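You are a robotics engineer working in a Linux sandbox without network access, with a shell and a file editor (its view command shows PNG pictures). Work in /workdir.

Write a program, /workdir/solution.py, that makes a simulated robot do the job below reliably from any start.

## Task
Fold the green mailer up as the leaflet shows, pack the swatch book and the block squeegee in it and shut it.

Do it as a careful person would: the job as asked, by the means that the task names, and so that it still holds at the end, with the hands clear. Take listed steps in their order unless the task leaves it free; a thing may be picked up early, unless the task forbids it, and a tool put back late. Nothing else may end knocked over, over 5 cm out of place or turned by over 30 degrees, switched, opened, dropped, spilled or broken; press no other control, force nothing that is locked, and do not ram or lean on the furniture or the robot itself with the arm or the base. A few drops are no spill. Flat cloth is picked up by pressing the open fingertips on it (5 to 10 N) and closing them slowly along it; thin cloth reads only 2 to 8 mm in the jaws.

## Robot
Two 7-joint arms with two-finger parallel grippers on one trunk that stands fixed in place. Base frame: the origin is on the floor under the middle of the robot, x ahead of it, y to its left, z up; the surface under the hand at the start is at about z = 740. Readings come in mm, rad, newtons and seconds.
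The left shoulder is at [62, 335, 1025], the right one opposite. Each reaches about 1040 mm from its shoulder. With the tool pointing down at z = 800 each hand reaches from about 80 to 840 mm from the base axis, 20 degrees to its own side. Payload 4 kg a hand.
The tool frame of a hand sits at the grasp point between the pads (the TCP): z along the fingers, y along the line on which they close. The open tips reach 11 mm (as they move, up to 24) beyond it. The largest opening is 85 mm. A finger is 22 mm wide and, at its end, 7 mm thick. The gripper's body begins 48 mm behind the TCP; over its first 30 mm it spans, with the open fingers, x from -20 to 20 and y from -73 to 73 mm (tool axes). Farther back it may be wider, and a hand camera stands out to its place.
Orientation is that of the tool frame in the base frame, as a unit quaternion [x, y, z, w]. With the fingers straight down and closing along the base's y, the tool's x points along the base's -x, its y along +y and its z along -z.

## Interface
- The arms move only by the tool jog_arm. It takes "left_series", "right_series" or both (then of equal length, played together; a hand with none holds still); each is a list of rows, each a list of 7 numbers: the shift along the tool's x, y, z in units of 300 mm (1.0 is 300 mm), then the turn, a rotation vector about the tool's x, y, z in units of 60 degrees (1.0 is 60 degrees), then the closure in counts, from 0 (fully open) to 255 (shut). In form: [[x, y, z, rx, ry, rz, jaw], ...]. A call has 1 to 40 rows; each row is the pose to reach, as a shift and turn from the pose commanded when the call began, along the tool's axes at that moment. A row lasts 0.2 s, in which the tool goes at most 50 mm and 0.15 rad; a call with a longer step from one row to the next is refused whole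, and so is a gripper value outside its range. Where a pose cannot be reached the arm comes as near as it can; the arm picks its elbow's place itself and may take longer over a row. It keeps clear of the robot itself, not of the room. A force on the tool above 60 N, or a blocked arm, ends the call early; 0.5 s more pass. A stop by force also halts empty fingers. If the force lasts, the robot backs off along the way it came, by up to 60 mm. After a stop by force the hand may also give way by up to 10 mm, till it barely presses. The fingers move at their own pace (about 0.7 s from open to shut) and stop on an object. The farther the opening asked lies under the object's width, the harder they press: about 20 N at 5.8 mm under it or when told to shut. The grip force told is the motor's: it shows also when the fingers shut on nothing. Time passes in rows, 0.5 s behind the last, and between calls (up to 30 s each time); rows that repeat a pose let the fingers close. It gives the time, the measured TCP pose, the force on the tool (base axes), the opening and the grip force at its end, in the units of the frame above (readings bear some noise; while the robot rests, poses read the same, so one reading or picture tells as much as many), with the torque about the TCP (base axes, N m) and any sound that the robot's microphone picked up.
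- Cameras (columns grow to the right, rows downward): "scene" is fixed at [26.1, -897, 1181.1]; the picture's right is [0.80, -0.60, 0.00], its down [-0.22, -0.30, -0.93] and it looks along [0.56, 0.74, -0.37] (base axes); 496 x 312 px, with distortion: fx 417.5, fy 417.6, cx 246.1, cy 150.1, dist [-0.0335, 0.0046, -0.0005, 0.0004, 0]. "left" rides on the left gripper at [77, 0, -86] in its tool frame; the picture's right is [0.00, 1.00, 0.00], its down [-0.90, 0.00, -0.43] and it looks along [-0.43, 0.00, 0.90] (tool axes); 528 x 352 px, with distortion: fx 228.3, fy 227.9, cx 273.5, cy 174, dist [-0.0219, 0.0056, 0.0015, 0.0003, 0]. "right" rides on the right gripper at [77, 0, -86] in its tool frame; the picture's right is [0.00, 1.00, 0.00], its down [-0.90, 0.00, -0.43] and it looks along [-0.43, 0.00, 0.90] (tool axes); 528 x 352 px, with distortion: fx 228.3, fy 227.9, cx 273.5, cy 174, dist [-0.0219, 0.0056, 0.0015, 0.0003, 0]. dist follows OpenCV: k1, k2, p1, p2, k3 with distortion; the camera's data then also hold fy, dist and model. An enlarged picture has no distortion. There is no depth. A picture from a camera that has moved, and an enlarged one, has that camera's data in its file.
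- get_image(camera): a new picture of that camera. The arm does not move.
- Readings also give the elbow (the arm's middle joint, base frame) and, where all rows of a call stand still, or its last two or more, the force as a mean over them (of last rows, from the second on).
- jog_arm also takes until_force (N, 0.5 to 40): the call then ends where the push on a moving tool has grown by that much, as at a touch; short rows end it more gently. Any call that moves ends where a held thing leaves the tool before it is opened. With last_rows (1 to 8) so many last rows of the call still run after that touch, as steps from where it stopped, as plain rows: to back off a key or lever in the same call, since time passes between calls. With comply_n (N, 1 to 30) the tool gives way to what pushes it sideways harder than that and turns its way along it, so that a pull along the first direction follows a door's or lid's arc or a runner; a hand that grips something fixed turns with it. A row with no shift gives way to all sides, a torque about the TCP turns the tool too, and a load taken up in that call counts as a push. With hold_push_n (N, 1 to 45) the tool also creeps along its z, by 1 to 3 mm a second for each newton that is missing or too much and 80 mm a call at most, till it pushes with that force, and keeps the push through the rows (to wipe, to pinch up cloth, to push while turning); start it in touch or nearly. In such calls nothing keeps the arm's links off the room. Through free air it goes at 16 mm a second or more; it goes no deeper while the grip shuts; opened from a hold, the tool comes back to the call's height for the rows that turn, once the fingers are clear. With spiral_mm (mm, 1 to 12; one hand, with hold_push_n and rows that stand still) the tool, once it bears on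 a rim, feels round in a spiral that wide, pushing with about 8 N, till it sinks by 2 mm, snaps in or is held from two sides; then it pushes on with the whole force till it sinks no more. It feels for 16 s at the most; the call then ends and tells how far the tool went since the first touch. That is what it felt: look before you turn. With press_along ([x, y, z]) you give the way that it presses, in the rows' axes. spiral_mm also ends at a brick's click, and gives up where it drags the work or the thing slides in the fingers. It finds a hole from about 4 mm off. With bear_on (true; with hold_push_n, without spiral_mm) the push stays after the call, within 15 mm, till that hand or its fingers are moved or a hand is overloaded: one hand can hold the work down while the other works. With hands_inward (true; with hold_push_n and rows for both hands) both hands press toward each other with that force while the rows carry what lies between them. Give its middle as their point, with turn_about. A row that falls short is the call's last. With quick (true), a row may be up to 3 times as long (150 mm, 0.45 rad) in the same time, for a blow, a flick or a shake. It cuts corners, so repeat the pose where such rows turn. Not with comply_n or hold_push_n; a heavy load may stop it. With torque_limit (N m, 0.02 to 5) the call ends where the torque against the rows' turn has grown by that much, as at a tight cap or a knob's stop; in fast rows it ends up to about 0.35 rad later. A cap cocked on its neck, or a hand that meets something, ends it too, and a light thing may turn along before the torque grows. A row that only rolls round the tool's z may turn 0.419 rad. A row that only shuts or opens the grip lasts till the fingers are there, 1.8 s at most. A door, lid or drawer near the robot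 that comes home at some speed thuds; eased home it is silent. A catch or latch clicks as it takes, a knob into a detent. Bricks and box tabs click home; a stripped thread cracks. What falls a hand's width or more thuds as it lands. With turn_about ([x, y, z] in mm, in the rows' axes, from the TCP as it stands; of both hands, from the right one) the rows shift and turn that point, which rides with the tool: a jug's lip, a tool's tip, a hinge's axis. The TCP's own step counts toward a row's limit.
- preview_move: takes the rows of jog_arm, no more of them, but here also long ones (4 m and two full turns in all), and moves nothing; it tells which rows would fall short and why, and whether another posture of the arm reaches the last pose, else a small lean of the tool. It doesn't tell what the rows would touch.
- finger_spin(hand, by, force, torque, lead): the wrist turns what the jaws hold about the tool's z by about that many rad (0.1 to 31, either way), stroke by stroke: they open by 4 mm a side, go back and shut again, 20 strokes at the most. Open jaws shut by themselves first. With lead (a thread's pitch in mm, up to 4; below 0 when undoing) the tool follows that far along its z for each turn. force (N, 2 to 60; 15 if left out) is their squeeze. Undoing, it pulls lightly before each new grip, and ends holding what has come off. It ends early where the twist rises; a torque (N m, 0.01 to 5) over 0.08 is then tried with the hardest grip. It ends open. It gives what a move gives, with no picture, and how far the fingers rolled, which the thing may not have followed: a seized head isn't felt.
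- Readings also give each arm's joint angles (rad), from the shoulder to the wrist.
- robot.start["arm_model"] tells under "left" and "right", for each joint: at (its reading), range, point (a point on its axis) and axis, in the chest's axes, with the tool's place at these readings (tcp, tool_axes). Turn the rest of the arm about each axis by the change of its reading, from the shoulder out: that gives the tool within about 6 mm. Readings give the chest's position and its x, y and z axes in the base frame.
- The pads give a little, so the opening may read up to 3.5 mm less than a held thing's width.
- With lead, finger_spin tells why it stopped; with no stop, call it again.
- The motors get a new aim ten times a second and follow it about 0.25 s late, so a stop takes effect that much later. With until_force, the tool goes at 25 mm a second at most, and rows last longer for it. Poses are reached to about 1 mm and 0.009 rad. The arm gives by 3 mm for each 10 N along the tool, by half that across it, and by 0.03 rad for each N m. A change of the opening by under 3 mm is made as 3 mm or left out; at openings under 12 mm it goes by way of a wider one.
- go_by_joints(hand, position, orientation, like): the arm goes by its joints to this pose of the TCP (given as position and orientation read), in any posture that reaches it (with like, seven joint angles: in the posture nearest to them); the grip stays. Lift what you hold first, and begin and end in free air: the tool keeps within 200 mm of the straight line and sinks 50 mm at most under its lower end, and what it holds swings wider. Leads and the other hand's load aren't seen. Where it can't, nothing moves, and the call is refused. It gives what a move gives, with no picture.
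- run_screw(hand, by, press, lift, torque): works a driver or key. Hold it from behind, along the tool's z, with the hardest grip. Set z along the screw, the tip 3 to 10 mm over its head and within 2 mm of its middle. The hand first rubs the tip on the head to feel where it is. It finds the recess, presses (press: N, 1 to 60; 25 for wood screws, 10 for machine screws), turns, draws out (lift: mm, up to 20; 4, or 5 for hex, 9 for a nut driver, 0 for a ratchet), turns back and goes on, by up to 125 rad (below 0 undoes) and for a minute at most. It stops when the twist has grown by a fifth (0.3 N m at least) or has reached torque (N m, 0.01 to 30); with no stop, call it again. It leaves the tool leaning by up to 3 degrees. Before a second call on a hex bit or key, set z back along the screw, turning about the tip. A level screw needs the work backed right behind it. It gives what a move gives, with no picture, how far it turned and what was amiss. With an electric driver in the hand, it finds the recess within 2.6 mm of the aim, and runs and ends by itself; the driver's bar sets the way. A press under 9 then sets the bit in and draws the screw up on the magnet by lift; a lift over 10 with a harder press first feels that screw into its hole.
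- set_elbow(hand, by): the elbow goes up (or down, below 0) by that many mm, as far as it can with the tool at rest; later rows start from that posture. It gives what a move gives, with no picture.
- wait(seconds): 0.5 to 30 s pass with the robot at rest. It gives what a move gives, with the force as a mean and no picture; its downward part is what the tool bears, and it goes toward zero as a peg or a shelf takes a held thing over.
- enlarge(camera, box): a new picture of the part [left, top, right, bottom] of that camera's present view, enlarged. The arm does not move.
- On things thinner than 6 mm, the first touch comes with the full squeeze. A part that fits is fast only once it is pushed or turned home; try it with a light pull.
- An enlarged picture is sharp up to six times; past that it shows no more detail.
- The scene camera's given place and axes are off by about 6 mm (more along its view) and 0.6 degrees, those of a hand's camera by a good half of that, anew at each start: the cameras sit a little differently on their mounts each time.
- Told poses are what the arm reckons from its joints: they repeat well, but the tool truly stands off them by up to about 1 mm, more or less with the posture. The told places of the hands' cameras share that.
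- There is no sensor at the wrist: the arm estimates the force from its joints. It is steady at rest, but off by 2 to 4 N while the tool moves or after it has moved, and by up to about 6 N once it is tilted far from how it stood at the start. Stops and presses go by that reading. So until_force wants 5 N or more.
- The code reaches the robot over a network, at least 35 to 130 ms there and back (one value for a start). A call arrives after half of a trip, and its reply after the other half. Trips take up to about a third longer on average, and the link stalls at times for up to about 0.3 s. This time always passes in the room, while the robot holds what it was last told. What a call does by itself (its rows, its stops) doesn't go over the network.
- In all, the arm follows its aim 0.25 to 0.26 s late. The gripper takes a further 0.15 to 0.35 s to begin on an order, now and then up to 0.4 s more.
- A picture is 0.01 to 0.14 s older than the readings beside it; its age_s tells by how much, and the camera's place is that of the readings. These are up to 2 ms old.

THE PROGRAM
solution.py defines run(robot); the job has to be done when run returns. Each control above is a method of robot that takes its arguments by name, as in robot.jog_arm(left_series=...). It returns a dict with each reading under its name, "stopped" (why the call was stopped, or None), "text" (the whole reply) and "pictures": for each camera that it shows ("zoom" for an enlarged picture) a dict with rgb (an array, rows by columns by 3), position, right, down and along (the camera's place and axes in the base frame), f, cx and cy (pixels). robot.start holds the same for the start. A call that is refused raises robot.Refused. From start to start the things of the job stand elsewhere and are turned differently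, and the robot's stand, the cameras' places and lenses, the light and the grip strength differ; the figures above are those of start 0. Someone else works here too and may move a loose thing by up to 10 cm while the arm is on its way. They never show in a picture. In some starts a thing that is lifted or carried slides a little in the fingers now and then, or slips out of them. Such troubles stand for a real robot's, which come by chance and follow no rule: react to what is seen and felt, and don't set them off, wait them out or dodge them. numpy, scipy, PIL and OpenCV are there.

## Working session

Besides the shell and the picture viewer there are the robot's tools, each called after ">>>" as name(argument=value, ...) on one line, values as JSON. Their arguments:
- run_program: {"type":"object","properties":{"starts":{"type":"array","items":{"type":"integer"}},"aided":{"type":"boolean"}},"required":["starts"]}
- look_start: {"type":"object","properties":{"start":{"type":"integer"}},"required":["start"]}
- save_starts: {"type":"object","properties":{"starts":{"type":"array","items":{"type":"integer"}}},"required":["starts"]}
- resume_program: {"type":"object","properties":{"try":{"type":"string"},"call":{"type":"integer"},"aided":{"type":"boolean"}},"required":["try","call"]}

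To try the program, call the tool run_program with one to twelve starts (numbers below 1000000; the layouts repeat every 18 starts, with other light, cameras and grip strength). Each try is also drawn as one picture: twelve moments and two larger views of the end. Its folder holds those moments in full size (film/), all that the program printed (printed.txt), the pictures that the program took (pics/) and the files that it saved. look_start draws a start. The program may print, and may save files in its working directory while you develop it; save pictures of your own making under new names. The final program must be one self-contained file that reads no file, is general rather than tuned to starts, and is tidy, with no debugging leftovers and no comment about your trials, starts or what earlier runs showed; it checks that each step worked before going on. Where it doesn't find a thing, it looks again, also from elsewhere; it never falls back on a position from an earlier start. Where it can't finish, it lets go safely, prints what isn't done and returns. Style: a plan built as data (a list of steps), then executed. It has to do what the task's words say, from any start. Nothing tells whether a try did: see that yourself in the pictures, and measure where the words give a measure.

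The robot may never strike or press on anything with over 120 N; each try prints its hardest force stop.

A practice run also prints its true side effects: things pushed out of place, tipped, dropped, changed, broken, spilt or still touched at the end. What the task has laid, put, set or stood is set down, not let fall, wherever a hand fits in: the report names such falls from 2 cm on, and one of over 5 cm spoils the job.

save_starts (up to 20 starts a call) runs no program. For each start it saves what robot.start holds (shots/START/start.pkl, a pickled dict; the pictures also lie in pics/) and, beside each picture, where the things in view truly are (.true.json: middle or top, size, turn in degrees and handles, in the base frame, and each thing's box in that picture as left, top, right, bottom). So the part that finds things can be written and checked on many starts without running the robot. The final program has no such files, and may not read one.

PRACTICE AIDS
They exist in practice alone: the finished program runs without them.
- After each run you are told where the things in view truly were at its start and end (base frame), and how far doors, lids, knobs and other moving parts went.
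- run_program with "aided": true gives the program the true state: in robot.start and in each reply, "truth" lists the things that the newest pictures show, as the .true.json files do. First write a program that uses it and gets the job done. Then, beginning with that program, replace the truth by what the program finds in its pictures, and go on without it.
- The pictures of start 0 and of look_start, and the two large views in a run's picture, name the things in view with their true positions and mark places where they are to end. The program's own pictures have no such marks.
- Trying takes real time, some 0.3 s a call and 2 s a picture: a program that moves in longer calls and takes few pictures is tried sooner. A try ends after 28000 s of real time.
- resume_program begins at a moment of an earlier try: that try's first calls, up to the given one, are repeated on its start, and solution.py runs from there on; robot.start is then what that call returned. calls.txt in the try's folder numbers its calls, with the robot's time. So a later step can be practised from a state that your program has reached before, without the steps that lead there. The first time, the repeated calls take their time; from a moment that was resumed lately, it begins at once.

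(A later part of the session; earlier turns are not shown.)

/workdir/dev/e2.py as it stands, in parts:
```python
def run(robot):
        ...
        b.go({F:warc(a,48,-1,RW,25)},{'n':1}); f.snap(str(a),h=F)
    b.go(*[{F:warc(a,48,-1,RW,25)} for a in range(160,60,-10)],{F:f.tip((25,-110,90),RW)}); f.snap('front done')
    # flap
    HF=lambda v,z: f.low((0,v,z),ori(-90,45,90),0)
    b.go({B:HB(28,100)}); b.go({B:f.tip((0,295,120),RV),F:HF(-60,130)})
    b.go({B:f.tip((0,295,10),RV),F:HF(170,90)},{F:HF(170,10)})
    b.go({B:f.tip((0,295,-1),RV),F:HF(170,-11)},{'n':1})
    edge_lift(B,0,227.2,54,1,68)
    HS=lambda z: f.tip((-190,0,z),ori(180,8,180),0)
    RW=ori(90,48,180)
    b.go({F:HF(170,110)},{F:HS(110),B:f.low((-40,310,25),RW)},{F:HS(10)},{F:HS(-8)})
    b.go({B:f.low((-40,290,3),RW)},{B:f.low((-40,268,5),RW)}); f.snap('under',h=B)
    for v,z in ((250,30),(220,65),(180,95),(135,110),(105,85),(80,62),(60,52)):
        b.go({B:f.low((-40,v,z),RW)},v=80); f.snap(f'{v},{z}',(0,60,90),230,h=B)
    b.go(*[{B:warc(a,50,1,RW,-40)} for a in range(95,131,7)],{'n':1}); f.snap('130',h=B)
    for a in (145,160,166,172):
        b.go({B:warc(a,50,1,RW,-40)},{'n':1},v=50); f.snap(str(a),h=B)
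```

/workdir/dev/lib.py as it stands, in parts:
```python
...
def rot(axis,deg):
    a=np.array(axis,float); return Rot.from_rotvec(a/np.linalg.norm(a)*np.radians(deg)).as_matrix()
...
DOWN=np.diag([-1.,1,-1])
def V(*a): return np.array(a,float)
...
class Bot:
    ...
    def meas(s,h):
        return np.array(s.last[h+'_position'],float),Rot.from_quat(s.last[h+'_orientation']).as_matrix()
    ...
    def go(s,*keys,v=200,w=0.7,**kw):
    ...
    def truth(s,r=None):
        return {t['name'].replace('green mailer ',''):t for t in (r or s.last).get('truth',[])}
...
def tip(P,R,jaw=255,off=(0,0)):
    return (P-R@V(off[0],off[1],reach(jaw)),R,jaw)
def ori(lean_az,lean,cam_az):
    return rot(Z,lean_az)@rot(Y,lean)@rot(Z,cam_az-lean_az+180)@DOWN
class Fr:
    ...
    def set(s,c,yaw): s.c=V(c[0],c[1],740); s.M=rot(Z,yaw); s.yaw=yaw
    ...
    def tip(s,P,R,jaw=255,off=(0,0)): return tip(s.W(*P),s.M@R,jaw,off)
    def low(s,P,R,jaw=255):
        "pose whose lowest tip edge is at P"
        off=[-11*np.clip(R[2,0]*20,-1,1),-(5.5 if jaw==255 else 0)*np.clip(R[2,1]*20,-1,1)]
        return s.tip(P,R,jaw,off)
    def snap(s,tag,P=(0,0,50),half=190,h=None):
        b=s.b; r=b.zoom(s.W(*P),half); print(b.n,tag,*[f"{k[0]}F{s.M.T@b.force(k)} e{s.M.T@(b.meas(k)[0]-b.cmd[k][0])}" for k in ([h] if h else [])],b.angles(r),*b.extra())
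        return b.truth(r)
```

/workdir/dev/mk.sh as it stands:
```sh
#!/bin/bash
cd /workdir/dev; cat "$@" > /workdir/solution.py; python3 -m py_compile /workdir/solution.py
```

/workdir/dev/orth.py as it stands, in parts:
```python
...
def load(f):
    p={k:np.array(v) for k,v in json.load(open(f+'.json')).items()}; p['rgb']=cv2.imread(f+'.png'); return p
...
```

View /workdir/start0/pics/000_scene.png

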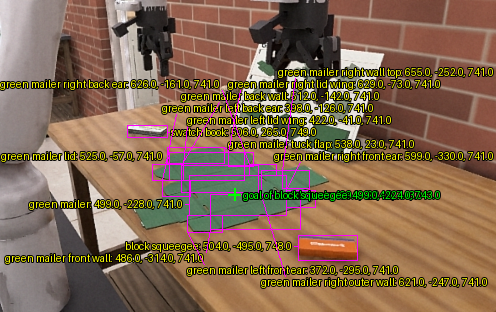

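```bash
cd /workdir; ls runs/012_start17 runs/012_start17/film; cat runs/012_start17/printed.txt | cut -c1-220; python3 - <<'E'
import json
t=json.load(open('/workdir/shots/17/pics/000_scene.true.json')) if False else None
import glob
f=glob.glob('/workdir/shots/17/**/*.true.json',recursive=True); print(f)
for x in json.load(open([g for g in f if 'scene' in g][0])) if isinstance(json.load(open([g for g in f if 'scene' in g][0])),list) else json.load(open([g for g in f if 'scene' in g][0])).values():
    print(str(x)[:260])
E
```

```text
runs/012_start17:
calls.txt
film
film.png
pics
printed.txt
solution.py

runs/012_start17/film:
00_0s.png
01_6s.png
02_11s.png
03_19s.png
04_25s.png
05_32s.png
06_32s.png
07_39s.png
08_45s.png
09_50s.png
10_56s.png
11_60s.png
6 lifted rF[-3.9 -9.3  8.7] e[ 0.2 -5.9  2.7] fw=63  box [489.0, -51.0, 741.0] 4.0 tilt 0
9 under rF[-2.5 -2.  -1.9] e[ 0.  -0.5  0. ] fw=36  box [489.0, -51.0, 741.0] 4.0 tilt 0
11 150 rF[-5.2 -9.2  3.4] e[ 1.1 -3.   3.4] fw=140 lfe=-10 rfe=-10  box [489.0, -51.0, 741.0] 4.0 tilt 0
13 160 rF[ -5.8 -11.4  12.1] e[ 1.3 -4.4  7.6] fw=147 lfe=-28 rfe=-28  box [489.0, -51.0, 741.0] 4.0 tilt 0
15 166 rF[ -5.5 -10.3  10.7] e[ 1.2 -2.9  7.4] fw=154 lfe=-54 rfe=-54  box [489.0, -51.0, 741.0] 4.0 tilt 0
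17 172 rF[-5.6 -7.3 12.5] e[ 1.2 -1.9  7.5] fw=160 lfe=-74 rfe=-74  box [489.0, -51.0, 741.0] 4.0 tilt 0
19 front done fw=86 lfe=-35 rfe=-35  box [489.0, -51.0, 741.0] 4.0 tilt 0
26 lifted lF[-3.   8.9 11.1] e[0.1 6.1 2.6] fw=86 tf=64  box [489.0, -50.0, 742.0] 4.0 tilt 0
30 under lF[0.7 2.8 2.6] e[-0.   0.4 -1.1] bw=1 fw=86 lfe=-35 l=1 tf=29  box [489.0, -51.0, 742.0] 4.0 tilt 0
32 250,30 lF[1.2 3.3 2.3] e[-0.4  0.2 -0.5] bw=6 fw=86 lfe=-35 l=5 tf=34  box [489.0, -51.0, 742.0] 4.0 tilt 0
34 220,65 lF[1.1 6.8 3.4] e[0.7 1.9 0. ] bw=16 fw=85 lfe=-35 l=14 tf=38  box [489.0, -51.0, 742.0] 4.0 tilt 0
36 180,95 lF[1.6 5.8 5.5] e[0.7 1.3 0.9] bw=20 fw=85 lfe=-35 l=36 tf=29  box [489.0, -52.0, 741.0] 4.0 tilt 0
38 135,110 lF[2.2 1.8 2.9] e[0.4 0.3 0.2] bw=15 fw=85 lfe=-35 l=68 tf=29  box [489.0, -52.0, 742.0] 4.0 tilt 0
40 105,85 lF[1.  3.3 4.1] e[ 0.2  0.6 -0.4] bw=15 fw=85 lfe=-35 l=87 tf=29  box [489.0, -52.0, 742.0] 4.0 tilt 0
42 80,62 lF[0.9 3.6 3.8] e[-0.1  0.9 -0.6] bw=10 fw=85 lfe=-35 l=117 tf=29  box [489.0, -52.0, 741.0] 4.0 tilt 0
44 60,52 lF[2.1 4.1 4.1] e[ 0.6  0.7 -0.3] bw=15 fw=85 lfe=-35 l=133 tf=29  box [489.0, -52.0, 742.0] 4.0 tilt 0
46 130 lF[ 0.9  7.8 14.3] e[0.8 1.7 4.4] bw=44 fw=80 lfe=-35 llw=-6 l=138 rlw=-6 tf=28  box [489.0, -52.0, 741.0] 4.0 tilt 0
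48 145 lF[ 0.9 12.6 22. ] e[1.4 4.  8.6] bw=43 fw=80 lfe=-35 llw=-10 l=140 rlw=-10 tf=26  box [489.0, -52.0, 741.0] 4.0 tilt 0
50 160 lF[-1.5 21.  40.4] e[ 2.1  6.  16.3] bw=41 fw=80 lfe=-34 llw=-15 l=143 rlw=-15 tf=21  box [489.0, -53.0, 741.0] 4.0 tilt 0
52 166 lF[-2.8 22.2 45. ] e[ 2.2  6.4 18.8] bw=40 fw=79 lfe=-34 llw=-21 l=145 rlw=-21 tf=17  box [489.0, -53.0, 741.0] 4.0 tilt 0
54 172 lF[-0.7 17.2 39.8] e[ 2.9  4.6 17. ] bw=37 fw=79 lfe=-34 llw=-30 l=151 rlw=-30 tf=6  box [489.0, -53.0, 741.0] 4.0 tilt 0
['/workdir/shots/17/pics/000_scene.true.json', '/workdir/shots/17/pics/000_right.true.json', '/workdir/shots/17/pics/000_left.true.json']
0.0
[{'name': 'green mailer', 'centre': [489.0, -51.0, 741.0], 'size': [186.0, 113.0, 3.0], 'yaw': 4.0, 'tilt': 0, 'foot_top_z': [740.0, 743.0], 'box': [182, 188, 281, 238]}, {'name': 'swatch book', 'centre': [388.0, 311.0, 749.0], 'size': [120.0, 42.0, 17.0], 'ya
```

```bash
cd /workdir; python3 - <<'E'
import json
d=json.load(open('/workdir/shots/17/pics/000_scene.true.json'))
for k,v in d.items():
    if isinstance(v,list):
        for x in v: print(x)
    else: print(k,v)
E
ls runs/002_start2/pics runs/003_start11/pics
```

```text
time_s 0.0
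{'name': 'green mailer', 'centre': [489.0, -51.0, 741.0], 'size': [186.0, 113.0, 3.0], 'yaw': 4.0, 'tilt': 0, 'foot_top_z': [740.0, 743.0], 'box': [182, 188, 281, 238]}
{'name': 'swatch book', 'centre': [388.0, 311.0, 749.0], 'size': [120.0, 42.0, 17.0], 'yaw': -108.0, 'tilt': 0, 'foot_top_z': [740.0, 757.0], 'box': [125, 149, 142, 174]}
{'name': 'green mailer inside', 'top': [488.0, -47.0, 743.0], 'size': [142.0, 86.0], 'yaw': 4.0}
{'name': 'block squeegee', 'centre': [587.0, -277.0, 748.0], 'size': [100.0, 50.0, 17.0], 'yaw': -56.0, 'tilt': 0, 'foot_top_z': [740.0, 757.0], 'box': [308, 232, 366, 262]}
{'name': 'green mailer front wall', 'centre': [495.0, -137.0, 741.0], 'moves': 'turns', 'axis': [-1.0, -0.07, 0.0], 'pivot': [493.0, -107.0, 741.0], 'now': 0.0, 'shut_open': [90.0, 0.0], 'box': [211, 208, 298, 252]}
{'name': 'green mailer right front ear', 'centre': [609.0, -128.0, 741.0], 'handles': [[628.0, -123.0, 741.0]], 'moves': 'turns', 'axis': [0.07, -1.0, 0.0], 'pivot': [585.0, -132.0, 741.0], 'now': -0.0, 'shut_open': [90.0, 0.0], 'box': [281, 202, 310, 219]}
{'name': 'green mailer left front ear', 'centre': [380.0, -144.0, 741.0], 'handles': [[360.0, -142.0, 741.0]], 'moves': 'turns', 'axis': [-0.07, 1.0, 0.0], 'pivot': [405.0, -145.0, 741.0], 'now': -0.0, 'shut_open': [90.0, 0.0], 'box': [189, 237, 227, 259]}
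{'name': 'green mailer tuck flap', 'centre': [470.0, 203.0, 741.0], 'handles': [[469.0, 222.0, 741.0]], 'moves': 'turns', 'axis': [1.0, 0.07, 0.0], 'pivot': [472.0, 176.0, 741.0], 'now': -0.0, 'shut_open': [90.0, 0.0], 'box': [148, 160, 207, 182]}
{'name': 'green mailer lid', 'centre': [476.0, 121.0, 741.0], 'moves': 'turns', 'axis': [1.0, 0.07, 0.0], 'pivot': [480.0, 67.0, 741.0], 'now': -0.0, 'shut_open': [90.0, 0.0], 'box': [152, 165, 232, 200]}
{'name': 'green mailer left lid wing', 'centre': [372.0, 115.0, 741.0], 'handles': [[350.0, 124.0, 741.0]], 'moves': 'turns', 'axis': [-0.07, 1.0, 0.0], 'pivot': [395.0, 114.0, 741.0], 'now': 0.0, 'shut_open': [90.0, 0.0], 'box': [137, 184, 173, 202]}
{'name': 'green mailer right outer wall', 'centre': [612.0, -42.0, 741.0], 'moves': 'turns', 'axis': [0.07, -1.0, 0.0], 'pivot': [582.0, -44.0, 741.0], 'now': -0.0, 'shut_open': [90.0, 0.0], 'box': [250, 181, 301, 208]}
{'name': 'green mailer left outer wall', 'centre': [365.0, -60.0, 741.0], 'moves': 'turns', 'axis': [-0.07, 1.0, 0.0], 'pivot': [395.0, -57.0, 741.0], 'now': -0.0, 'shut_open': [90.0, 0.0], 'box': [155, 212, 209, 250]}
{'name': 'green mailer back wall', 'centre': [482.0, 36.0, 741.0], 'moves': 'turns', 'axis': [1.0, 0.07, 0.0], 'pivot': [485.0, 6.0, 741.0], 'now': -0.0, 'shut_open': [90.0, 0.0], 'box': [170, 180, 249, 213]}
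{'name': 'green mailer left back ear', 'centre': [368.0, 27.0, 741.0], 'handles': [[349.0, 21.0, 741.0]], 'moves': 'turns', 'axis': [-0.07, 1.0, 0.0], 'pivot': [393.0, 30.0, 741.0], 'now': 0.0, 'shut_open': [90.0, 0.0], 'box': [153, 202, 182, 220]}
{'name': 'green mailer right lid wing', 'centre': [580.0, 130.0, 741.0], 'handles': [[601.0, 142.0, 741.0]], 'moves': 'turns', 'axis': [0.07, -1.0, 0.0], 'pivot': [558.0, 126.0, 741.0], 'now': 0.0, 'shut_open': [90.0, 0.0], 'box': [211, 164, 238, 180]}
{'name': 'green mailer right wall top', 'centre': [646.0, -39.0, 741.0], 'moves': 'turns', 'axis': [0.07, -1.0, 0.0], 'pivot': [642.0, -40.0, 741.0], 'now': 0.0, 'shut_open': [90.0, 0.0], 'box': [271, 181, 302, 199]}
runs/002_start2/pics:
000_left.json
000_left.png
000_right.json
000_right.png
000_scene.json
000_scene.png
001_zoom.json
001_zoom.png
002_zoom.json
002_zoom.png
003_zoom.json
003_zoom.png
004_zoom.json
004_zoom.png
005_zoom.json
005_zoom.png
006_zoom.json
006_zoom.png
007_zoom.json
007_zoom.png

runs/003_start11/pics:
000_left.json
000_left.png
000_right.json
000_right.png
000_scene.json
000_scene.png
002_zoom.json
002_zoom.png
003_zoom.json
003_zoom.png
004_zoom.json
004_zoom.png
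005_zoom.json
005_zoom.png
008_zoom.json
008_zoom.png
010_zoom.json
010_zoom.png
013_zoom.json
013_zoom.png
```

View /workdir/runs/012_start17/film.png

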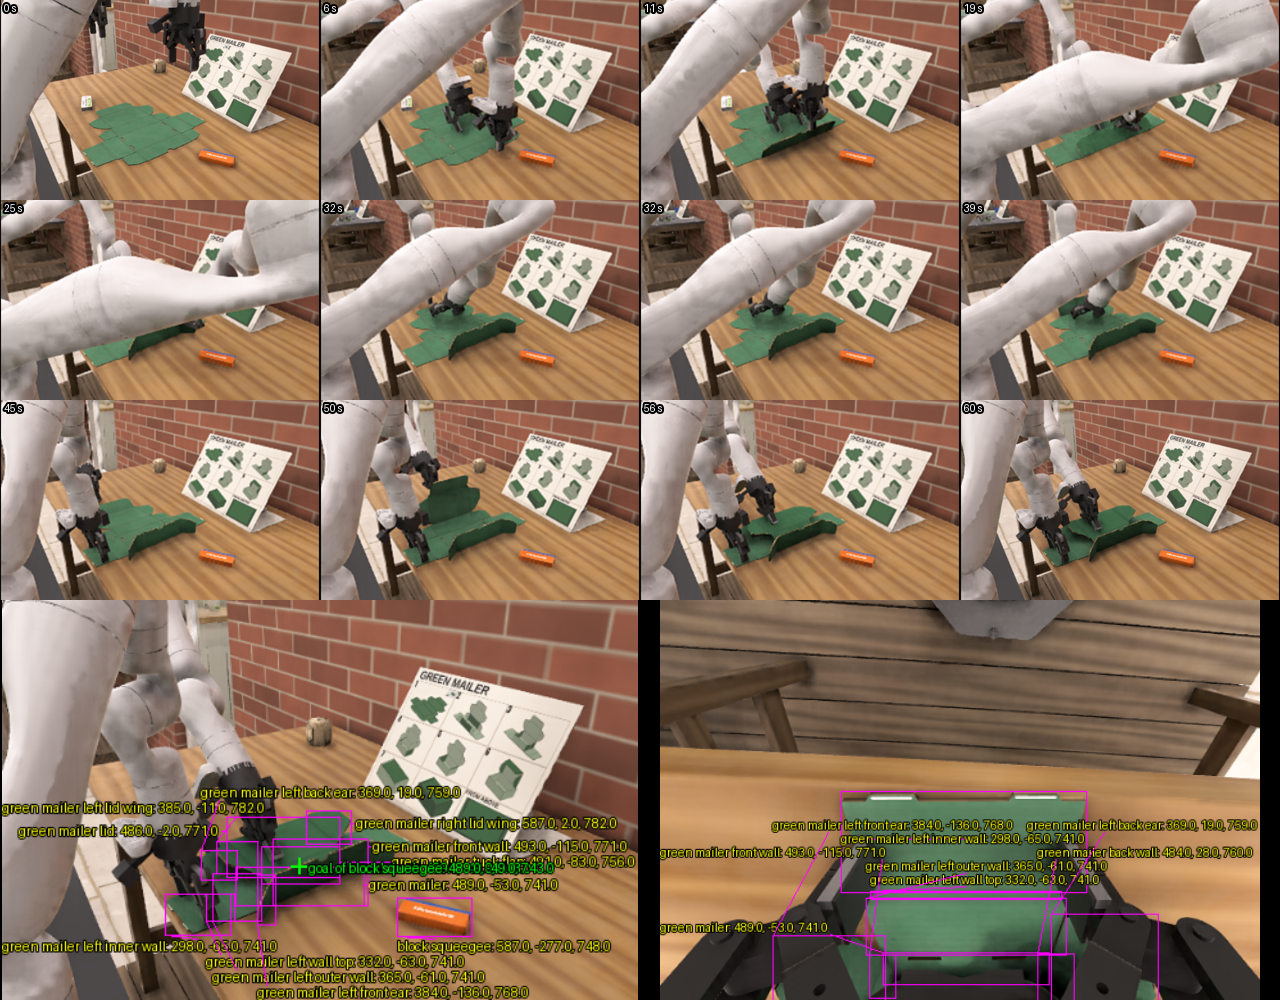

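```bash
cd /workdir/dev; cat >> lib.py <<'E'
cs=lambda a:(np.cos(np.radians(a)),np.sin(np.radians(a)))
def J(w): return 255*(1-w/85.)
def servo(b,h,pose,n=2,tol=1.2,cap=14):
    p=pose[0].copy()
    for i in range(n):
        e=pose[0]-b.meas(h)[0]
        if np.linalg.norm(e)<tol: break
        p=p+e; d=p-pose[0]; p=pose[0]+d*min(1,cap/np.linalg.norm(d))
        b.go({h:(p,pose[1],pose[2])},{'n':1},v=40)
E
cat > e4.py <<'E'
def stageA(b,f,F='right',B='left'):
    def edge_lift(h,u,hinge,L,s,top):
        R=ori(0,0,180)
        def arc(a,r): c,n=cs(a); return f.tip((u,hinge+s*(r*c+5.5),r*n-(a==0)),R)
        b.go({h:arc(0,L-8)},{'n':1},v=40)
        b.go(*[{h:arc(a,L-8+a*.04)} for a in range(4,top+1,4)])
        b.go({h:arc(top,L+15)},{h:arc(top*.6,L+30)})
    RV=ori(0,0,180)
    HB=lambda v,z: f.low((25,v,z),ori(90,45,-90),0)
    b.go({F:f.tip((25,-130,120),RV),B:HB(28,120)})
    b.go({F:f.tip((25,-130,10),RV),B:HB(28,10)})
    b.go({F:f.tip((25,-130,-1),RV),B:HB(28,-11)},{'n':1})
    edge_lift(F,25,-56.5,60,-1,68)
    RW=ori(-90,40,180)
    def warc(a,r,s,R,u):
        c,n=cs(a); o=np.clip((a-115)/25,0,1)*2-1
        return f.tip((u,s*(56.5+r*c+2*n),1.5+r*n-2*c),R,255,(0,s*o*5.5))
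    b.go({F:f.low((25,-135,25),RW)},{F:f.low((25,-120,5),RW)},{F:f.low((25,-105,8),RW)})
    b.go(*[{F:warc(a,48,-1,RW,25)} for a in range(35,167,8)],{F:warc(166,48,-1,RW,25)},{'n':1}); f.snap('166',h=F)
    b.go(*[{F:warc(a,48,-1,RW,25)} for a in range(160,60,-10)],{F:f.tip((25,-110,90),RW)})
    HF=lambda v,z: f.low((0,v,z),ori(-90,35,90),0)
    b.go({B:HB(28,100)}); b.go({B:f.tip((0,295,120),RV),F:HF(-60,130)})
    b.go({B:f.tip((0,295,10),RV),F:HF(170,90)},{F:HF(170,10)})
    b.go({B:f.tip((0,295,-1),RV),F:HF(170,-11)},{'n':1})
    edge_lift(B,0,227.2,54,1,68)
    def chain(bw,l,ph,jaw=255,rho=30,ext=0):
        H=V(0,56.5,1.5)+61.2*V(0,*cs(bw))+(109.5+ext)*V(0,*cs(bw+l))
        return f.tip(H+rho*V(0,*cs(ph)),ori(90,90-ph,180),jaw)
    b.go({F:HF(170,30)},{F:HF(28,30),B:chain(0,0,40,J(36),75)},{F:HF(28,-11)},{B:chain(0,0,40,J(36))},{'n':1}); f.snap('around',(0,150,50),h=B)
    b.go({B:chain(0,0,40)},{'n':4}); f.snap('pinched',(0,150,50),h=B); print(b.last[B+'_gripper_width'],b.last[B+'_grasp_force'])
    for path in ([(5,10,45),(15,18,50),(30,22,60),(45,22,72),(60,22,85)],[(50,10,70),(40,0,55),(25,-15,42),(25,-30,40)],[(35,-42,42),(50,-50,48),(70,-55,55)],[(90,-55,68),(110,-50,80)]):
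        b.go(*[{B:chain(*k)} for k in path],{'n':1},v=100); f.snap(str(path[-1]),(0,100,80),230,h=B)
    b.go({F:HF(28,5)},{F:HF(-50,120)},{F:HF(-130,150)}); f.snap('free',(0,100,80),230,h=B)
    for k in [(125,-45,95),(140,-52,100),(153,-62,100)]:
        b.go({B:chain(*k)},{'n':1},v=60); f.snap(str(k),(0,50,80),230,h=B)
    servo(b,B,chain(*k)); f.snap('servo',(0,50,80),230,h=B)
    b.go(*[{B:chain(*k)} for k in [(135,-50,97),(110,-38,88),(84,-28,75)]],{'n':1},v=100); f.snap('back',(0,50,80),230,h=B)
    b.go({B:chain(84,-28,75,J(30))},{'n':3},{B:chain(84,-28,75,J(30),90)});f.snap('released',(0,50,80),230,h=B)
E
cat > r.py <<'E'
def run(robot):
    b=Bot(robot); f=Fr(b,(489,-51),4.2); stageA(b,f)
E
./mk.sh lib.py e4.py r.py
```

```text
(no output)
```

>>> run_program(starts=[17], aided=true)

```text
start 17: the program ran to its end; ended at 66 s after 42 calls; force stops 0; side effects: none; picture: runs/013_start17/film.png
truly, at the start (base frame, mm): green mailer middle [489.0, -51.0, 741.0], turned 4.0 degrees; swatch book middle [388.0, 311.0, 749.0], turned -108.0 degrees; green mailer inside top [488.0, -47.0, 743.0], turned 4.0 degrees; block squeegee middle [587.0, -277.0, 748.0], turned -56.0 degrees; green mailer front wall middle [495.0, -137.0, 741.0], turned to 0.0 degrees (shut 90.0, open 0.0); green mailer right front ear middle [609.0, -128.0, 741.0], turned to -0.0 degrees (shut 90.0, open 0.0); green mailer left front ear middle [380.0, -144.0, 741.0], turned to -0.0 degrees (shut 90.0, open 0.0); green mailer tuck flap middle [470.0, 203.0, 741.0], turned to -0.0 degrees (shut 90.0, open 0.0); green mailer lid middle [476.0, 121.0, 741.0], turned to -0.0 degrees (shut 90.0, open 0.0); green mailer left lid wing middle [372.0, 115.0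, 741.0], turned to 0.0 degrees (shut 90.0, open 0.0); green mailer right outer wall middle [612.0, -42.0, 741.0], turned to -0.0 degrees (shut 90.0, open 0.0); green mailer left outer wall middle [365.0, -60.0, 741.0], turned to -0.0 degrees (shut 90.0, open 0.0); green mailer back wall middle [482.0, 36.0, 741.0], turned to -0.0 degrees (shut 90.0, open 0.0); green mailer left back ear middle [368.0, 27.0, 741.0], turned to 0.0 degrees (shut 90.0, open 0.0); green mailer right lid wing middle [580.0, 130.0, 741.0], turned to 0.0 degrees (shut 90.0, open 0.0); green mailer right wall top middle [646.0, -39.0, 741.0], turned to 0.0 degrees (shut 90.0, open 0.0)
truly, at the end (base frame, mm): green mailer middle [492.0, -81.0, 746.0], turned 4.0 degrees; swatch book middle [388.0, 311.0, 749.0], turned -108.0 degrees; green mailer inside top [492.0, -77.0, 747.0], turned 4.0 degrees; block squeegee middle [588.0, -301.0, 748.0], turned -57.0 degrees; green mailer front wall middle [497.0, -142.0, 781.0], turned to 77.0 degrees (shut 90.0, open 0.0); green mailer tuck flap middle [476.0, 139.0, 846.0], turned to 10.1 degrees (shut 90.0, open 0.0); green mailer left front ear middle [384.0, -157.0, 779.0], turned to -16.5 degrees (shut 90.0, open 0.0); green mailer right front ear middle [611.0, -140.0, 779.0], turned to -16.5 degrees (shut 90.0, open 0.0); green mailer lid middle [481.0, 77.0, 794.0], turned to 17.2 degrees (shut 90.0, open 0.0); green mailer left outer wall middle [369.0, -90.0, 746.0], turned to -0.0 degrees (shut 90.0, open 0.0); green mailer right outer wall middle [616.0, -72.0, 746.0], turned to -0.0 degrees (shut 90.0, open 0.0); green mailer left lid wing middle [376.0, 69.0, 795.0], turned to 0.2 degrees (shut 90.0, open 0.0); green mailer right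 lid wing middle [585.0, 85.0, 795.0], turned to 0.1 degrees (shut 90.0, open 0.0); green mailer back wall middle [486.0, 4.0, 752.0], turned to 23.9 degrees (shut 90.0, open 0.0); green mailer left wall top middle [335.0, -93.0, 746.0], turned to 0.0 degrees (shut 90.0, open 0.0); green mailer right wall top middle [650.0, -69.0, 746.0], turned to 0.0 degrees (shut 90.0, open 0.0)
truly, parts that move: green mailer front wall turns from 90 (shut) to 0 (open) degrees: 0 at the start, 0 to 151 on the way, 77 at the end; green mailer right front ear turns from 90 (shut) to 0 (open) degrees: -0 at the start, -40.1 to -0 on the way, -16.5 at the end; green mailer left front ear turns from 90 (shut) to 0 (open) degrees: -0 at the start, -40.1 to -0 on the way, -16.5 at the end; green mailer tuck flap turns from 90 (shut) to 0 (open) degrees: -0 at the start, -10.2 to 62.9 on the way, 10.1 at the end; green mailer lid turns from 90 (shut) to 0 (open) degrees: -0 at the start, -2.3 to 42 on the way, 17.2 at the end; green mailer left lid wing turns from 90 (shut) to 0 (open) degrees: 0 at the start, 0 to 0.2 on the way, 0.2 at the end; green mailer right outer wall turns from 90 (shut) to 0 (open) degrees: -0 at the start, -0 to 0.2 on the way, -0 at the end; green mailer left outer wall turns from 90 (shut) to 0 (open) degrees: -0 at the start, -0 to 0.2 on the way, -0 at the end
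9 166 rF[ -7.6 -15.7  14.3] e[ 1.6 -5.7  9.1] fw=151 lfe=-40 rfe=-40  box [489.0, -51.0, 741.0] 4.0 tilt 0
19 around lF[1.6 2.1 3. ] e[-0.5 -0.1  0.5] fw=78 lfe=-23 rfe=-23 tf=28  box [489.0, -51.0, 741.0] 4.0 tilt 0
21 pinched lF[ 1.5 -1.9  1.7] e[-0.3 -1.7  0.7] fw=78 lfe=-23 l=1 rfe=-23 tf=38  box [489.0, -51.0, 741.0] 4.0 tilt 0
2.7 33.6
23 (60, 22, 85) lF[ 3.4  0.7 -1.9] e[-0.4 -0.2  0.4] bw=70 fw=78 lfe=-23 l=7 rfe=-23 tf=9  box [489.0, -51.0, 741.0] 4.0 tilt 0
25 (25, -30, 40) lF[-2.5  8.2  4.5] e[-0.1  3.3  0.9] bw=8 fw=78 lfe=-22 l=-2 rfe=-22 tf=35  box [489.0, -51.0, 741.0] 4.0 tilt 0
27 (70, -55, 55) lF[ 0.  23.5 14.8] e[ 2.2 11.4  4.7] bw=31 fw=77 lfe=-22 l=2 rfe=-22 tf=24  box [491.0, -54.0, 741.0] 4.0 tilt 0
29 (110, -50, 80) lF[4.  3.4 3.8] e[1.6 1.1 1.2] bw=49 fw=77 lfe=-22 l=42 rfe=-22 tf=-10  box [491.0, -54.0, 741.0] 4.0 tilt 0
31 free lF[1.8 1.2 0.3] e[-0.  -0.4 -0.1] bw=36 fw=77 lfe=-17 l=25 rfe=-20 tf=13  box [494.0, -105.0, 748.0] 4.0 tilt 6
33 (125, -45, 95) lF[ 2.1  0.2 -0.4] e[ 0.3 -0.  -0.3] bw=39 fw=77 lfe=-16 l=28 rfe=-16 tf=22  box [496.0, -142.0, 747.0] 4.0 tilt 6
35 (140, -52, 100) lF[-1.1 -0.2 -0.8] e[ 0.4 -0.  -0.7] bw=43 fw=77 lfe=-16 l=31 rfe=-16 tf=25  box [499.0, -167.0, 742.0] 4.0 tilt 1
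37 (153, -62, 100) lF[0.6 0.4 1.8] e[-0.3  0.3  0.7] bw=36 fw=77 lfe=-16 l=35 rfe=-16 tf=28  box [500.0, -192.0, 741.0] 4.0 tilt 0
38 servo lF[0.6 0.4 1.8] e[-0.3  0.3  0.7] bw=36 fw=77 lfe=-16 l=35 rfe=-16 tf=28  box [500.0, -192.0, 741.0] 4.0 tilt 0
40 back lF[ 0.4 -0.2  1.1] e[ 0.  -0.2 -0. ] bw=33 fw=77 lfe=-16 l=22 rfe=-17 tf=12  box [493.0, -79.0, 750.0] 4.0 tilt 8
42 released lF[-0.4  0.1  0.2] e[-0.4 -0.2  0.5] bw=24 fw=77 lfe=-16 l=17 rfe=-16 tf=10  box [492.0, -81.0, 748.0] 4.0 tilt 6
```

```bash
cd /workdir/dev; python3 - <<'E'
s=open('e4.py').read()
i=s.index("    b.go({F:HF(170,30)}")
s=s[:i].replace("f.tip(H+rho","f.tip(H+V(10,0,0)+rho")+'''    HS=lambda z: f.tip((-190,0,z),ori(180,8,180),0)
    b.go({F:HF(170,110)},{F:HS(110),B:chain(0,0,40,J(36),75)},{F:HS(10)},{F:HS(-8)},{B:chain(0,0,40,J(36))},{'n':1})
    b.go({B:chain(0,0,40)},{'n':4}); f.snap('pinched',(0,150,50),h=B); print(b.last[B+'_gripper_width'],b.last[B+'_grasp_force'])
    for path in ([(5,10,42),(15,18,48),(30,22,62),(45,22,77),(60,22,90)],[(75,22,100),(90,22,110),(105,22,118),(120,22,122)],[(110,14,105),(100,8,90),(90,0,72),(80,0,55),(70,-5,40),(60,-12,25),(52,-22,15)],[(55,-35,15),(65,-48,20),(80,-58,30)],[(100,-60,50),(120,-60,70)],[(140,-60,88)],[(153,-62,98)]):
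        b.go(*[{B:chain(*k)} for k in path],{'n':1},v=120); f.snap(str(path[-1]),(0,100,80),230,h=B)
    servo(b,B,chain(*path[-1])); f.snap('servo',(0,50,80),230,h=B)
    b.go(*[{B:chain(*k)} for k in [(135,-50,92),(110,-38,80),(84,-28,65)]],{'n':1},v=100); f.snap('back',(0,50,80),230,h=B)
    b.go({B:chain(84,-28,65,J(30))},{'n':3},{B:chain(84,-28,65,J(30),90)});f.snap('released',(0,50,80),230,h=B)
'''
open('e4.py','w').write(s)
E
./mk.sh lib.py e4.py r.py
```

```text
(no output)
```

>>> run_program(starts=[17], aided=true)

```text
start 17: the program ran to its end; ended at 67 s after 41 calls; force stops 0; side effects: mailer left inner is still touched; picture: runs/014_start17/film.png
truly, at the start (base frame, mm): green mailer middle [489.0, -51.0, 741.0], turned 4.0 degrees; swatch book middle [388.0, 311.0, 749.0], turned -108.0 degrees; green mailer inside top [488.0, -47.0, 743.0], turned 4.0 degrees; block squeegee middle [587.0, -277.0, 748.0], turned -56.0 degrees; green mailer front wall middle [495.0, -137.0, 741.0], turned to 0.0 degrees (shut 90.0, open 0.0); green mailer right front ear middle [609.0, -128.0, 741.0], turned to -0.0 degrees (shut 90.0, open 0.0); green mailer left front ear middle [380.0, -144.0, 741.0], turned to -0.0 degrees (shut 90.0, open 0.0); green mailer tuck flap middle [470.0, 203.0, 741.0], turned to -0.0 degrees (shut 90.0, open 0.0); green mailer lid middle [476.0, 121.0, 741.0], turned to -0.0 degrees (shut 90.0, open 0.0); green mailer left lid wing middle [372.0, 115.0, 741.0], turned to 0.0 degrees (shut 90.0, open 0.0); green mailer right outer wall middle [612.0, -42.0, 741.0], turned to -0.0 degrees (shut 90.0, open 0.0); green mailer left outer wall middle [365.0, -60.0, 741.0], turned to -0.0 degrees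 (shut 90.0, open 0.0); green mailer back wall middle [482.0, 36.0, 741.0], turned to -0.0 degrees (shut 90.0, open 0.0); green mailer left back ear middle [368.0, 27.0, 741.0], turned to 0.0 degrees (shut 90.0, open 0.0); green mailer right lid wing middle [580.0, 130.0, 741.0], turned to 0.0 degrees (shut 90.0, open 0.0); green mailer right wall top middle [646.0, -39.0, 741.0], turned to 0.0 degrees (shut 90.0, open 0.0)
truly, at the end (base frame, mm): green mailer middle [489.0, -59.0, 742.0], turned 2.0 degrees; swatch book middle [388.0, 311.0, 749.0], turned -108.0 degrees; green mailer inside top [488.0, -55.0, 743.0], turned 2.0 degrees; block squeegee middle [587.0, -277.0, 748.0], turned -56.0 degrees; green mailer left inner wall middle [298.0, -67.0, 741.0], turned to 0.7 degrees (shut 90.0, open 0.0); green mailer left wall top middle [331.0, -65.0, 741.0], turned to -0.5 degrees (shut 90.0, open 0.0); green mailer left outer wall middle [365.0, -64.0, 742.0], turned to -0.2 degrees (shut 90.0, open 0.0); green mailer tuck flap middle [482.0, 102.0, 905.0], turned to 3.8 degrees (shut 90.0, open 0.0); green mailer left back ear middle [371.0, 4.0, 769.0], turned to -7.0 degrees (shut 90.0, open 0.0); green mailer left front ear middle [379.0, -136.0, 768.0], turned to -22.3 degrees (shut 90.0, open 0.0); green mailer left lid wing middle [380.0, 46.0, 843.0], turned to 0.2 degrees (shut 90.0, open 0.0); green mailer lid middle [484.0, 50.0, 842.0], turned to -24.2 degrees (shut 90.0, open 0.0); green mailer right lid wing middle [589.0, 55.0, 842.0], turned to 0.1 degrees (shut 90.0, open 0.0); green mailer back wall middle [486.0, 6.0, 771.0], turned to 73.8 degrees (shut 90.0, open 0.0); green mailer front wall middle [491.0, -122.0, 771.0], turned to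 77.3 degrees (shut 90.0, open 0.0); green mailer right back ear middle [600.0, 13.0, 769.0], turned to -7.0 degrees (shut 90.0, open 0.0)
truly, parts that move: green mailer front wall turns from 90 (shut) to 0 (open) degrees: 0 at the start, 0 to 150.9 on the way, 77.3 at the end; green mailer right front ear turns from 90 (shut) to 0 (open) degrees: -0 at the start, -39.6 to -0 on the way, -22.3 at the end; green mailer left front ear turns from 90 (shut) to 0 (open) degrees: -0 at the start, -39.6 to -0 on the way, -22.3 at the end; green mailer tuck flap turns from 90 (shut) to 0 (open) degrees: -0 at the start, -21 to 63.6 on the way, 3.8 at the end; green mailer lid turns from 90 (shut) to 0 (open) degrees: -0 at the start, -61.4 to 9 on the way, -24.2 at the end; green mailer left lid wing turns from 90 (shut) to 0 (open) degrees: 0 at the start, 0 to 0.2 on the way, 0.2 at the end; green mailer right outer wall turns from 90 (shut) to 0 (open) degrees: -0 at the start, -0 to -0 on the way, 0 at the end; green mailer left outer wall turns from 90 (shut) to 0 (open) degrees: -0 at the start, -1.1 to -0 on the way, -0.2 at the end
9 166 rF[ -6.2 -13.8  14.8] e[ 0.8 -4.5  9.6] fw=151 lfe=-40 rfe=-40  box [489.0, -51.0, 741.0] 4.0 tilt 0
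20 pinched lF[ 1.6 -0.5  2.7] e[ 0.2 -1.9  0.2] fw=77 lfe=-22 l=1 tf=38  box [489.0, -50.0, 742.0] 4.0 tilt 0
2.7 33.5
22 (60, 22, 90) lF[-0.4  0.6 -1.5] e[0.3 0.4 0.2] bw=68 fw=77 lfe=-22 l=9 tf=13  box [489.0, -51.0, 742.0] 4.0 tilt 0
  SHORT ['left hand out of reach, approached as far as the arm can: row 8 (row 8: joint 6 at its end (1 is at the shoulder); short by 7.0 mm and 0.017 rad)']
24 (120, 22, 122) lF[ 1.4 -0.5  2.7] e[0. 0. 0.] bw=107 fw=77 lfe=-22 l=7 rfe=-22  box [489.0, -51.0, 742.0] 4.0 tilt 0 left hand out of reach, approached as far as the arm can: row 8 (row 8: joint 6 at its end (1 is at the shoulder); short by 7.0 mm and 0.017 rad)
26 (52, -22, 15) lF[2.4 5.8 4.6] e[ 1.5  0.6 -0.5] bw=39 fw=77 lfe=-22 l=-2 tf=-21  box [489.0, -52.0, 742.0] 4.0 tilt 0
28 (80, -58, 30) lF[ 6.4 17.5 16.8] e[7.7 8.1 5.6] bw=42 fw=77 lfe=-22 l=-4 tf=-8  box [489.0, -60.0, 741.0] 2.0 tilt 0
30 (120, -60, 70) lF[ 6.8  4.4 10.3] e[4.9 0.5 4.3] bw=104 fw=77 lfe=-22 l=-43 tf=9  box [489.0, -65.0, 741.0] 1.0 tilt 0
32 (140, -60, 88) lF[ 1.1 -0.3  7.9] e[ 1.2 -1.9  2.8] bw=131 fw=77 lfe=-22 l=-54 tf=11  box [489.0, -65.0, 741.0] 1.0 tilt 0
34 (153, -62, 98) lF[-1.3 -2.2 16.2] e[-1.  -4.3  9.6] bw=140 fw=77 lbe=-5 lfe=-22 l=-49 rbe=-5 tf=7  box [489.0, -64.0, 741.0] 1.0 tilt 0
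37 servo lF[-5.7 -1.  25.1] e[-2.7 -4.8 15.7] bw=147 fw=77 lbe=-22 lfe=-22 l=-61 rbe=-22 tf=12  box [489.0, -64.0, 741.0] 1.0 tilt 0
39 back lF[2.  0.3 0.7] e[ 0.7 -1.2 -0.6] bw=78 fw=77 lbe=-7 lfe=-22 liw=1 low=-1 lwt=1 l=-23 rbe=-7 tf=10  box [488.0, -59.0, 745.0] 2.0 tilt 1
41 released lF[-0.6  0.5  1. ] e[-0.1 -0.6 -1. ] bw=74 fw=77 lbe=-7 lfe=-22 liw=1 l=-24 rbe=-7 tf=4  box [489.0, -59.0, 742.0] 2.0 tilt 0
```

```bash
cd /workdir/dev; cat > e4.py <<'E'
def move_item(b,h,name,to,yaw_to):
    t=b.truth(b.r.start)[name]; c=V(*t['centre']); yw=(t['yaw']+90)%180-90
    R=rot(Z,yw)@DOWN; R2=rot(Z,yaw_to)@DOWN; j=J(t['size'][1])
    P=lambda c,z,R,jaw:(tip(V(c[0],c[1],740+z),R,j)[0],R,jaw)
    b.go({h:P(c,90,R,0)},{h:P(c,3,R,0)}); b.go({h:P(c,3,R,255)},{'n':3}); print('item',b.last[h+'_gripper_width'])
    b.go({h:P(c,60,R,255)},{h:P(to,60,R2,255)},{h:P(to,3.5,R2,255)}); b.go({h:P(to,3.5,R2,0)},{'n':3},{h:P(to,200,R2,0)})
def stageA(b,f,F='right',B='left'):
    def edge_lift(h,u,hinge,L,s,top):
        R=ori(0,0,180)
        def arc(a,r): c,n=cs(a); return f.tip((u,hinge+s*(r*c+5.5),r*n-(a==0)),R)
        b.go({h:arc(0,L-8)},{'n':1},v=40)
        b.go(*[{h:arc(a,L-8+a*.04)} for a in range(4,top+1,4)])
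        b.go({h:arc(top,L+15)},{h:arc(top*.6,L+30)})
    RV=ori(0,0,180)
    HB=lambda v,z: f.low((25,v,z),ori(90,45,-90),0)
    b.go({F:f.tip((25,-130,120),RV),B:HB(28,120)})
    b.go({F:f.tip((25,-130,10),RV),B:HB(28,10)})
    b.go({F:f.tip((25,-130,-1),RV),B:HB(28,-11)},{'n':1})
    edge_lift(F,25,-56.5,60,-1,68)
    RW=ori(-90,40,180)
    def warc(a,r,s,R,u):
        c,n=cs(a); o=np.clip((a-115)/25,0,1)*2-1
        return f.tip((u,s*(56.5+r*c+2*n),1.5+r*n-2*c),R,255,(0,s*o*5.5))
    b.go({F:f.low((25,-135,25),RW)},{F:f.low((25,-120,5),RW)},{F:f.low((25,-105,8),RW)})
    b.go(*[{F:warc(a,48,-1,RW,25)} for a in range(35,167,8)],{F:warc(166,48,-1,RW,25)},{'n':12}); f.snap('166',h=F)
    b.go(*[{F:warc(a,48,-1,RW,25)} for a in range(160,60,-10)],{F:f.tip((25,-110,90),RW)})
    HF=lambda v,z: f.low((0,v,z),ori(-90,35,90),0)
    b.go({B:HB(28,100)}); b.go({B:f.tip((0,295,120),RV),F:HF(-60,130)})
    b.go({B:f.tip((0,295,10),RV),F:HF(170,90)},{F:HF(170,10)})
    b.go({B:f.tip((0,295,-1),RV),F:HF(170,-11)},{'n':1})
    edge_lift(B,0,227.2,54,1,68)
    def chain(bw,l,ph,jaw=255,rho=30,ext=0):
        H=V(0,56.5,1.5)+61.2*V(0,*cs(bw))+(109.5+ext)*V(0,*cs(bw+l))
        return f.tip(H+rho*V(0,*cs(ph)),ori(90,90-ph,180),jaw)
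    HS=lambda z: f.tip((-190,0,z),ori(180,8,180),0)
    b.go({F:HF(170,110)},{F:HS(110),B:chain(0,0,40,J(36),75)},{F:HS(10)},{F:HS(-8)},{B:chain(0,0,40,J(36))},{'n':1})
    b.go({B:chain(0,0,40)},{'n':4}); f.snap('pinched',(0,150,50),h=B)
    b.go(*[{B:chain(a,8,min(100,38+a*.62))} for a in range(4,121,8)],{'n':2}); f.snap('up',(0,100,80),230,h=B)
    b.go(*[{B:chain(a,0,min(100,38+a*.62))} for a in range(116,58,-8)],{B:chain(58,0,72)})
    b.go({B:chain(58,0,72,J(30))},{'n':3},{B:chain(58,0,72,J(30),75)});f.snap('released',(0,50,80),230,h=B)
    RW=ori(90,42,180)
    b.go({B:f.low((-20,250,190),RW)},{B:f.low((-20,190,30),RW)},{B:warc(40,48,1,RW,-20)})
    b.go(*[{B:warc(a,48,1,RW,-20)} for a in range(48,100,8)]); f.snap('96',(0,50,80),230,h=B)
    b.go(*[{B:warc(a,48,1,RW,-20)} for a in range(104,173,8)],{B:warc(172,48,1,RW,-20)},{'n':1}); f.snap('172',h=B)
    b.go(*[{B:warc(a,48,1,RW,-20)} for a in range(160,60,-10)],{B:f.tip((-20,150,60),RW)},{B:f.tip((-20,200,260),RW)}); f.snap('back done',(0,50,80),230)
    b.go({F:HS(150)},{F:f.tip((-50,-300,250),RV)})
def turn(b,f,h,c2,yaw2):
    R=ori(0,0,-90); P=lambda z:f.tip((0,-10,z),R,0)
    b.go({h:P(270)},{h:P(15)}); b.go({h:P(-3)},{'n':1}); f.snap('pressed',h=h)
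    c,y=f.c.copy(),f.yaw; ks=[]
    for t in np.linspace(0,1,19)[1:]:
        f.set(c[:2]+(V(*c2)-c[:2])*t,y+(yaw2-y)*t); ks.append({h:P(-3)})
    b.go(*ks,{'n':1}); f.snap('turned',h=h)
    b.go({h:P(270)}); f.snap('free')
E
cat > r.py <<'E'
def run(robot):
    b=Bot(robot); f=Fr(b,(489,-51),4.2)
    move_item(b,'right','block squeegee',(560,-500),0)
    stageA(b,f)
    turn(b,f,'left',(480,-20),-90)
E
./mk.sh lib.py e4.py r.py
```

```text
(no output)
```

>>> run_program(starts=[17], aided=true)

```text
start 17: the program ran to its end; ended at 96 s after 45 calls; force stops 0; side effects: none; picture: runs/015_start17/film.png
truly, at the start (base frame, mm): green mailer middle [489.0, -51.0, 741.0], turned 4.0 degrees; swatch book middle [388.0, 311.0, 749.0], turned -108.0 degrees; green mailer inside top [488.0, -47.0, 743.0], turned 4.0 degrees; block squeegee middle [587.0, -277.0, 748.0], turned -56.0 degrees; green mailer front wall middle [495.0, -137.0, 741.0], turned to 0.0 degrees (shut 90.0, open 0.0); green mailer right front ear middle [609.0, -128.0, 741.0], turned to -0.0 degrees (shut 90.0, open 0.0); green mailer left front ear middle [380.0, -144.0, 741.0], turned to -0.0 degrees (shut 90.0, open 0.0); green mailer tuck flap middle [470.0, 203.0, 741.0], turned to -0.0 degrees (shut 90.0, open 0.0); green mailer lid middle [476.0, 121.0, 741.0], turned to -0.0 degrees (shut 90.0, open 0.0); green mailer left lid wing middle [372.0, 115.0, 741.0], turned to 0.0 degrees (shut 90.0, open 0.0); green mailer right outer wall middle [612.0, -42.0, 741.0], turned to -0.0 degrees (shut 90.0, open 0.0); green mailer left outer wall middle [365.0, -60.0, 741.0], turned to -0.0 degrees (shut 90.0, open 0.0); green mailer back wall middle [482.0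, 36.0, 741.0], turned to -0.0 degrees (shut 90.0, open 0.0); green mailer left back ear middle [368.0, 27.0, 741.0], turned to 0.0 degrees (shut 90.0, open 0.0); green mailer right lid wing middle [580.0, 130.0, 741.0], turned to 0.0 degrees (shut 90.0, open 0.0); green mailer right wall top middle [646.0, -39.0, 741.0], turned to 0.0 degrees (shut 90.0, open 0.0)
truly, at the end (base frame, mm): green mailer middle [479.0, -34.0, 742.0], turned -12.0 degrees; swatch book middle [388.0, 311.0, 749.0], turned -108.0 degrees; green mailer inside top [480.0, -30.0, 743.0], turned -12.0 degrees; block squeegee middle [517.0, -230.0, 748.0], turned -51.0 degrees; green mailer tuck flap middle [518.0, 143.0, 895.0], turned to 3.3 degrees (shut 90.0, open 0.0); green mailer lid middle [507.0, 93.0, 831.0], turned to -0.2 degrees (shut 90.0, open 0.0); green mailer left lid wing middle [405.0, 116.0, 831.0], turned to 0.2 degrees (shut 90.0, open 0.0); green mailer right lid wing middle [609.0, 71.0, 831.0], turned to 0.1 degrees (shut 90.0, open 0.0); green mailer front wall middle [466.0, -94.0, 771.0], turned to 81.7 degrees (shut 90.0, open 0.0); green mailer back wall middle [495.0, 40.0, 765.0], turned to 50.5 degrees (shut 90.0, open 0.0); green mailer left front ear middle [355.0, -83.0, 768.0], turned to -32.9 degrees (shut 90.0, open 0.0); green mailer left back ear middle [383.0, 65.0, 763.0], turned to -5.0 degrees (shut 90.0, open 0.0); green mailer right front ear middle [572.0, -130.0, 768.0], turned to -32.9 degrees (shut 90.0, open 0.0); green mailer right back ear middle [608.0, 16.0, 763.0], turned to -5.1 degrees (shut 90.0, open 0.0); green mailer left outer wall middle [358.0, -8.0, 742.0], turned to 0.0 degrees (shut 90.0, open 0.0); green mailer right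 outer wall middle [600.0, -61.0, 742.0], turned to 0.0 degrees (shut 90.0, open 0.0)
truly, parts that move: green mailer front wall turns from 90 (shut) to 0 (open) degrees: 0 at the start, 0 to 158 on the way, 81.7 at the end; green mailer right front ear turns from 90 (shut) to 0 (open) degrees: -0 at the start, -68 to -0 on the way, -32.9 at the end; green mailer left front ear turns from 90 (shut) to 0 (open) degrees: -0 at the start, -68 to -0 on the way, -32.9 at the end; green mailer tuck flap turns from 90 (shut) to 0 (open) degrees: -0 at the start, -22.1 to 63.4 on the way, 3.3 at the end; green mailer lid turns from 90 (shut) to 0 (open) degrees: -0 at the start, -0.2 to 5.6 on the way, -0.2 at the end; green mailer left lid wing turns from 90 (shut) to 0 (open) degrees: 0 at the start, 0 to 0.2 on the way, 0.2 at the end; green mailer right outer wall turns from 90 (shut) to 0 (open) degrees: -0 at the start, -0 to -0 on the way, 0 at the end; green mailer left outer wall turns from 90 (shut) to 0 (open) degrees: -0 at the start, -2.5 to 0.2 on the way, 0 at the end
item 0.0
13 166 rF[-3.2 -7.8  5.3] e[ 1.  -2.4  4.3] fw=158 lfe=-68 rfe=-68  box [489.0, -51.0, 741.0] 4.0 tilt 0
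24 pinched lF[0.5 0.2 2.8] e[-0.4 -1.5 -0.3] fw=86 lfe=-33 l=1 tf=38  box [489.0, -50.0, 742.0] 4.0 tilt 0
26 up lF[ 0.1  2.1 -2. ] e[-0.9  0.4 -0.2] bw=117 fw=86 lfe=-33 liw=1 low=-1 l=6 rfe=-33 tf=-22  box [489.0, -51.0, 743.0] 4.0 tilt 0
29 released lF[ 1.  -0.7 -0.1] e[-0.1 -0.4  0.2] bw=54 fw=86 lfe=-33 low=-1 l=1 tf=4  box [489.0, -51.0, 742.0] 4.0 tilt 0
32 96 lF[0.7 3.6 0.7] e[0.2 0.6 0.1] bw=94 fw=86 lfe=-33 low=-1 l=1 tf=3  box [489.0, -51.0, 742.0] 4.0 tilt 0
34 172 lF[-3.5 14.9 34.6] e[ 1.4  1.6 17.6] bw=146 fw=86 lbe=-16 lfe=-33 l=1 rbe=-16 tf=3  box [490.0, -59.0, 741.0] 2.0 tilt 0
36 back done bw=72 fw=86 lbe=-6 lfe=-33 l=1 rfe=-33 tf=3  box [490.0, -59.0, 742.0] 2.0 tilt 0
40 pressed lF[-1.3  1.2  9.5] e[ 0.5 -0.3  5.7] bw=72 fw=86 lbe=-6 lfe=-33 l=1 rbe=-6 rfe=-33  box [490.0, -59.0, 741.0] 2.0 tilt 0
42 turned lF[2.3 2.1 6.9] e[2.8 1.8 5.3] bw=46 fw=82 lbe=-5 lfe=-33 rbe=-5 rfe=-33  box [480.0, -37.0, 741.0] -12.0 tilt 0
  stopped: stopped in row 3 (left hand): the held thing left the tool; the comman
45 free bw=50 fw=82 lbe=-5 lfe=-33 rbe=-5 rfe=-33 tf=3  box [479.0, -34.0, 742.0] -12.0 tilt 0
```

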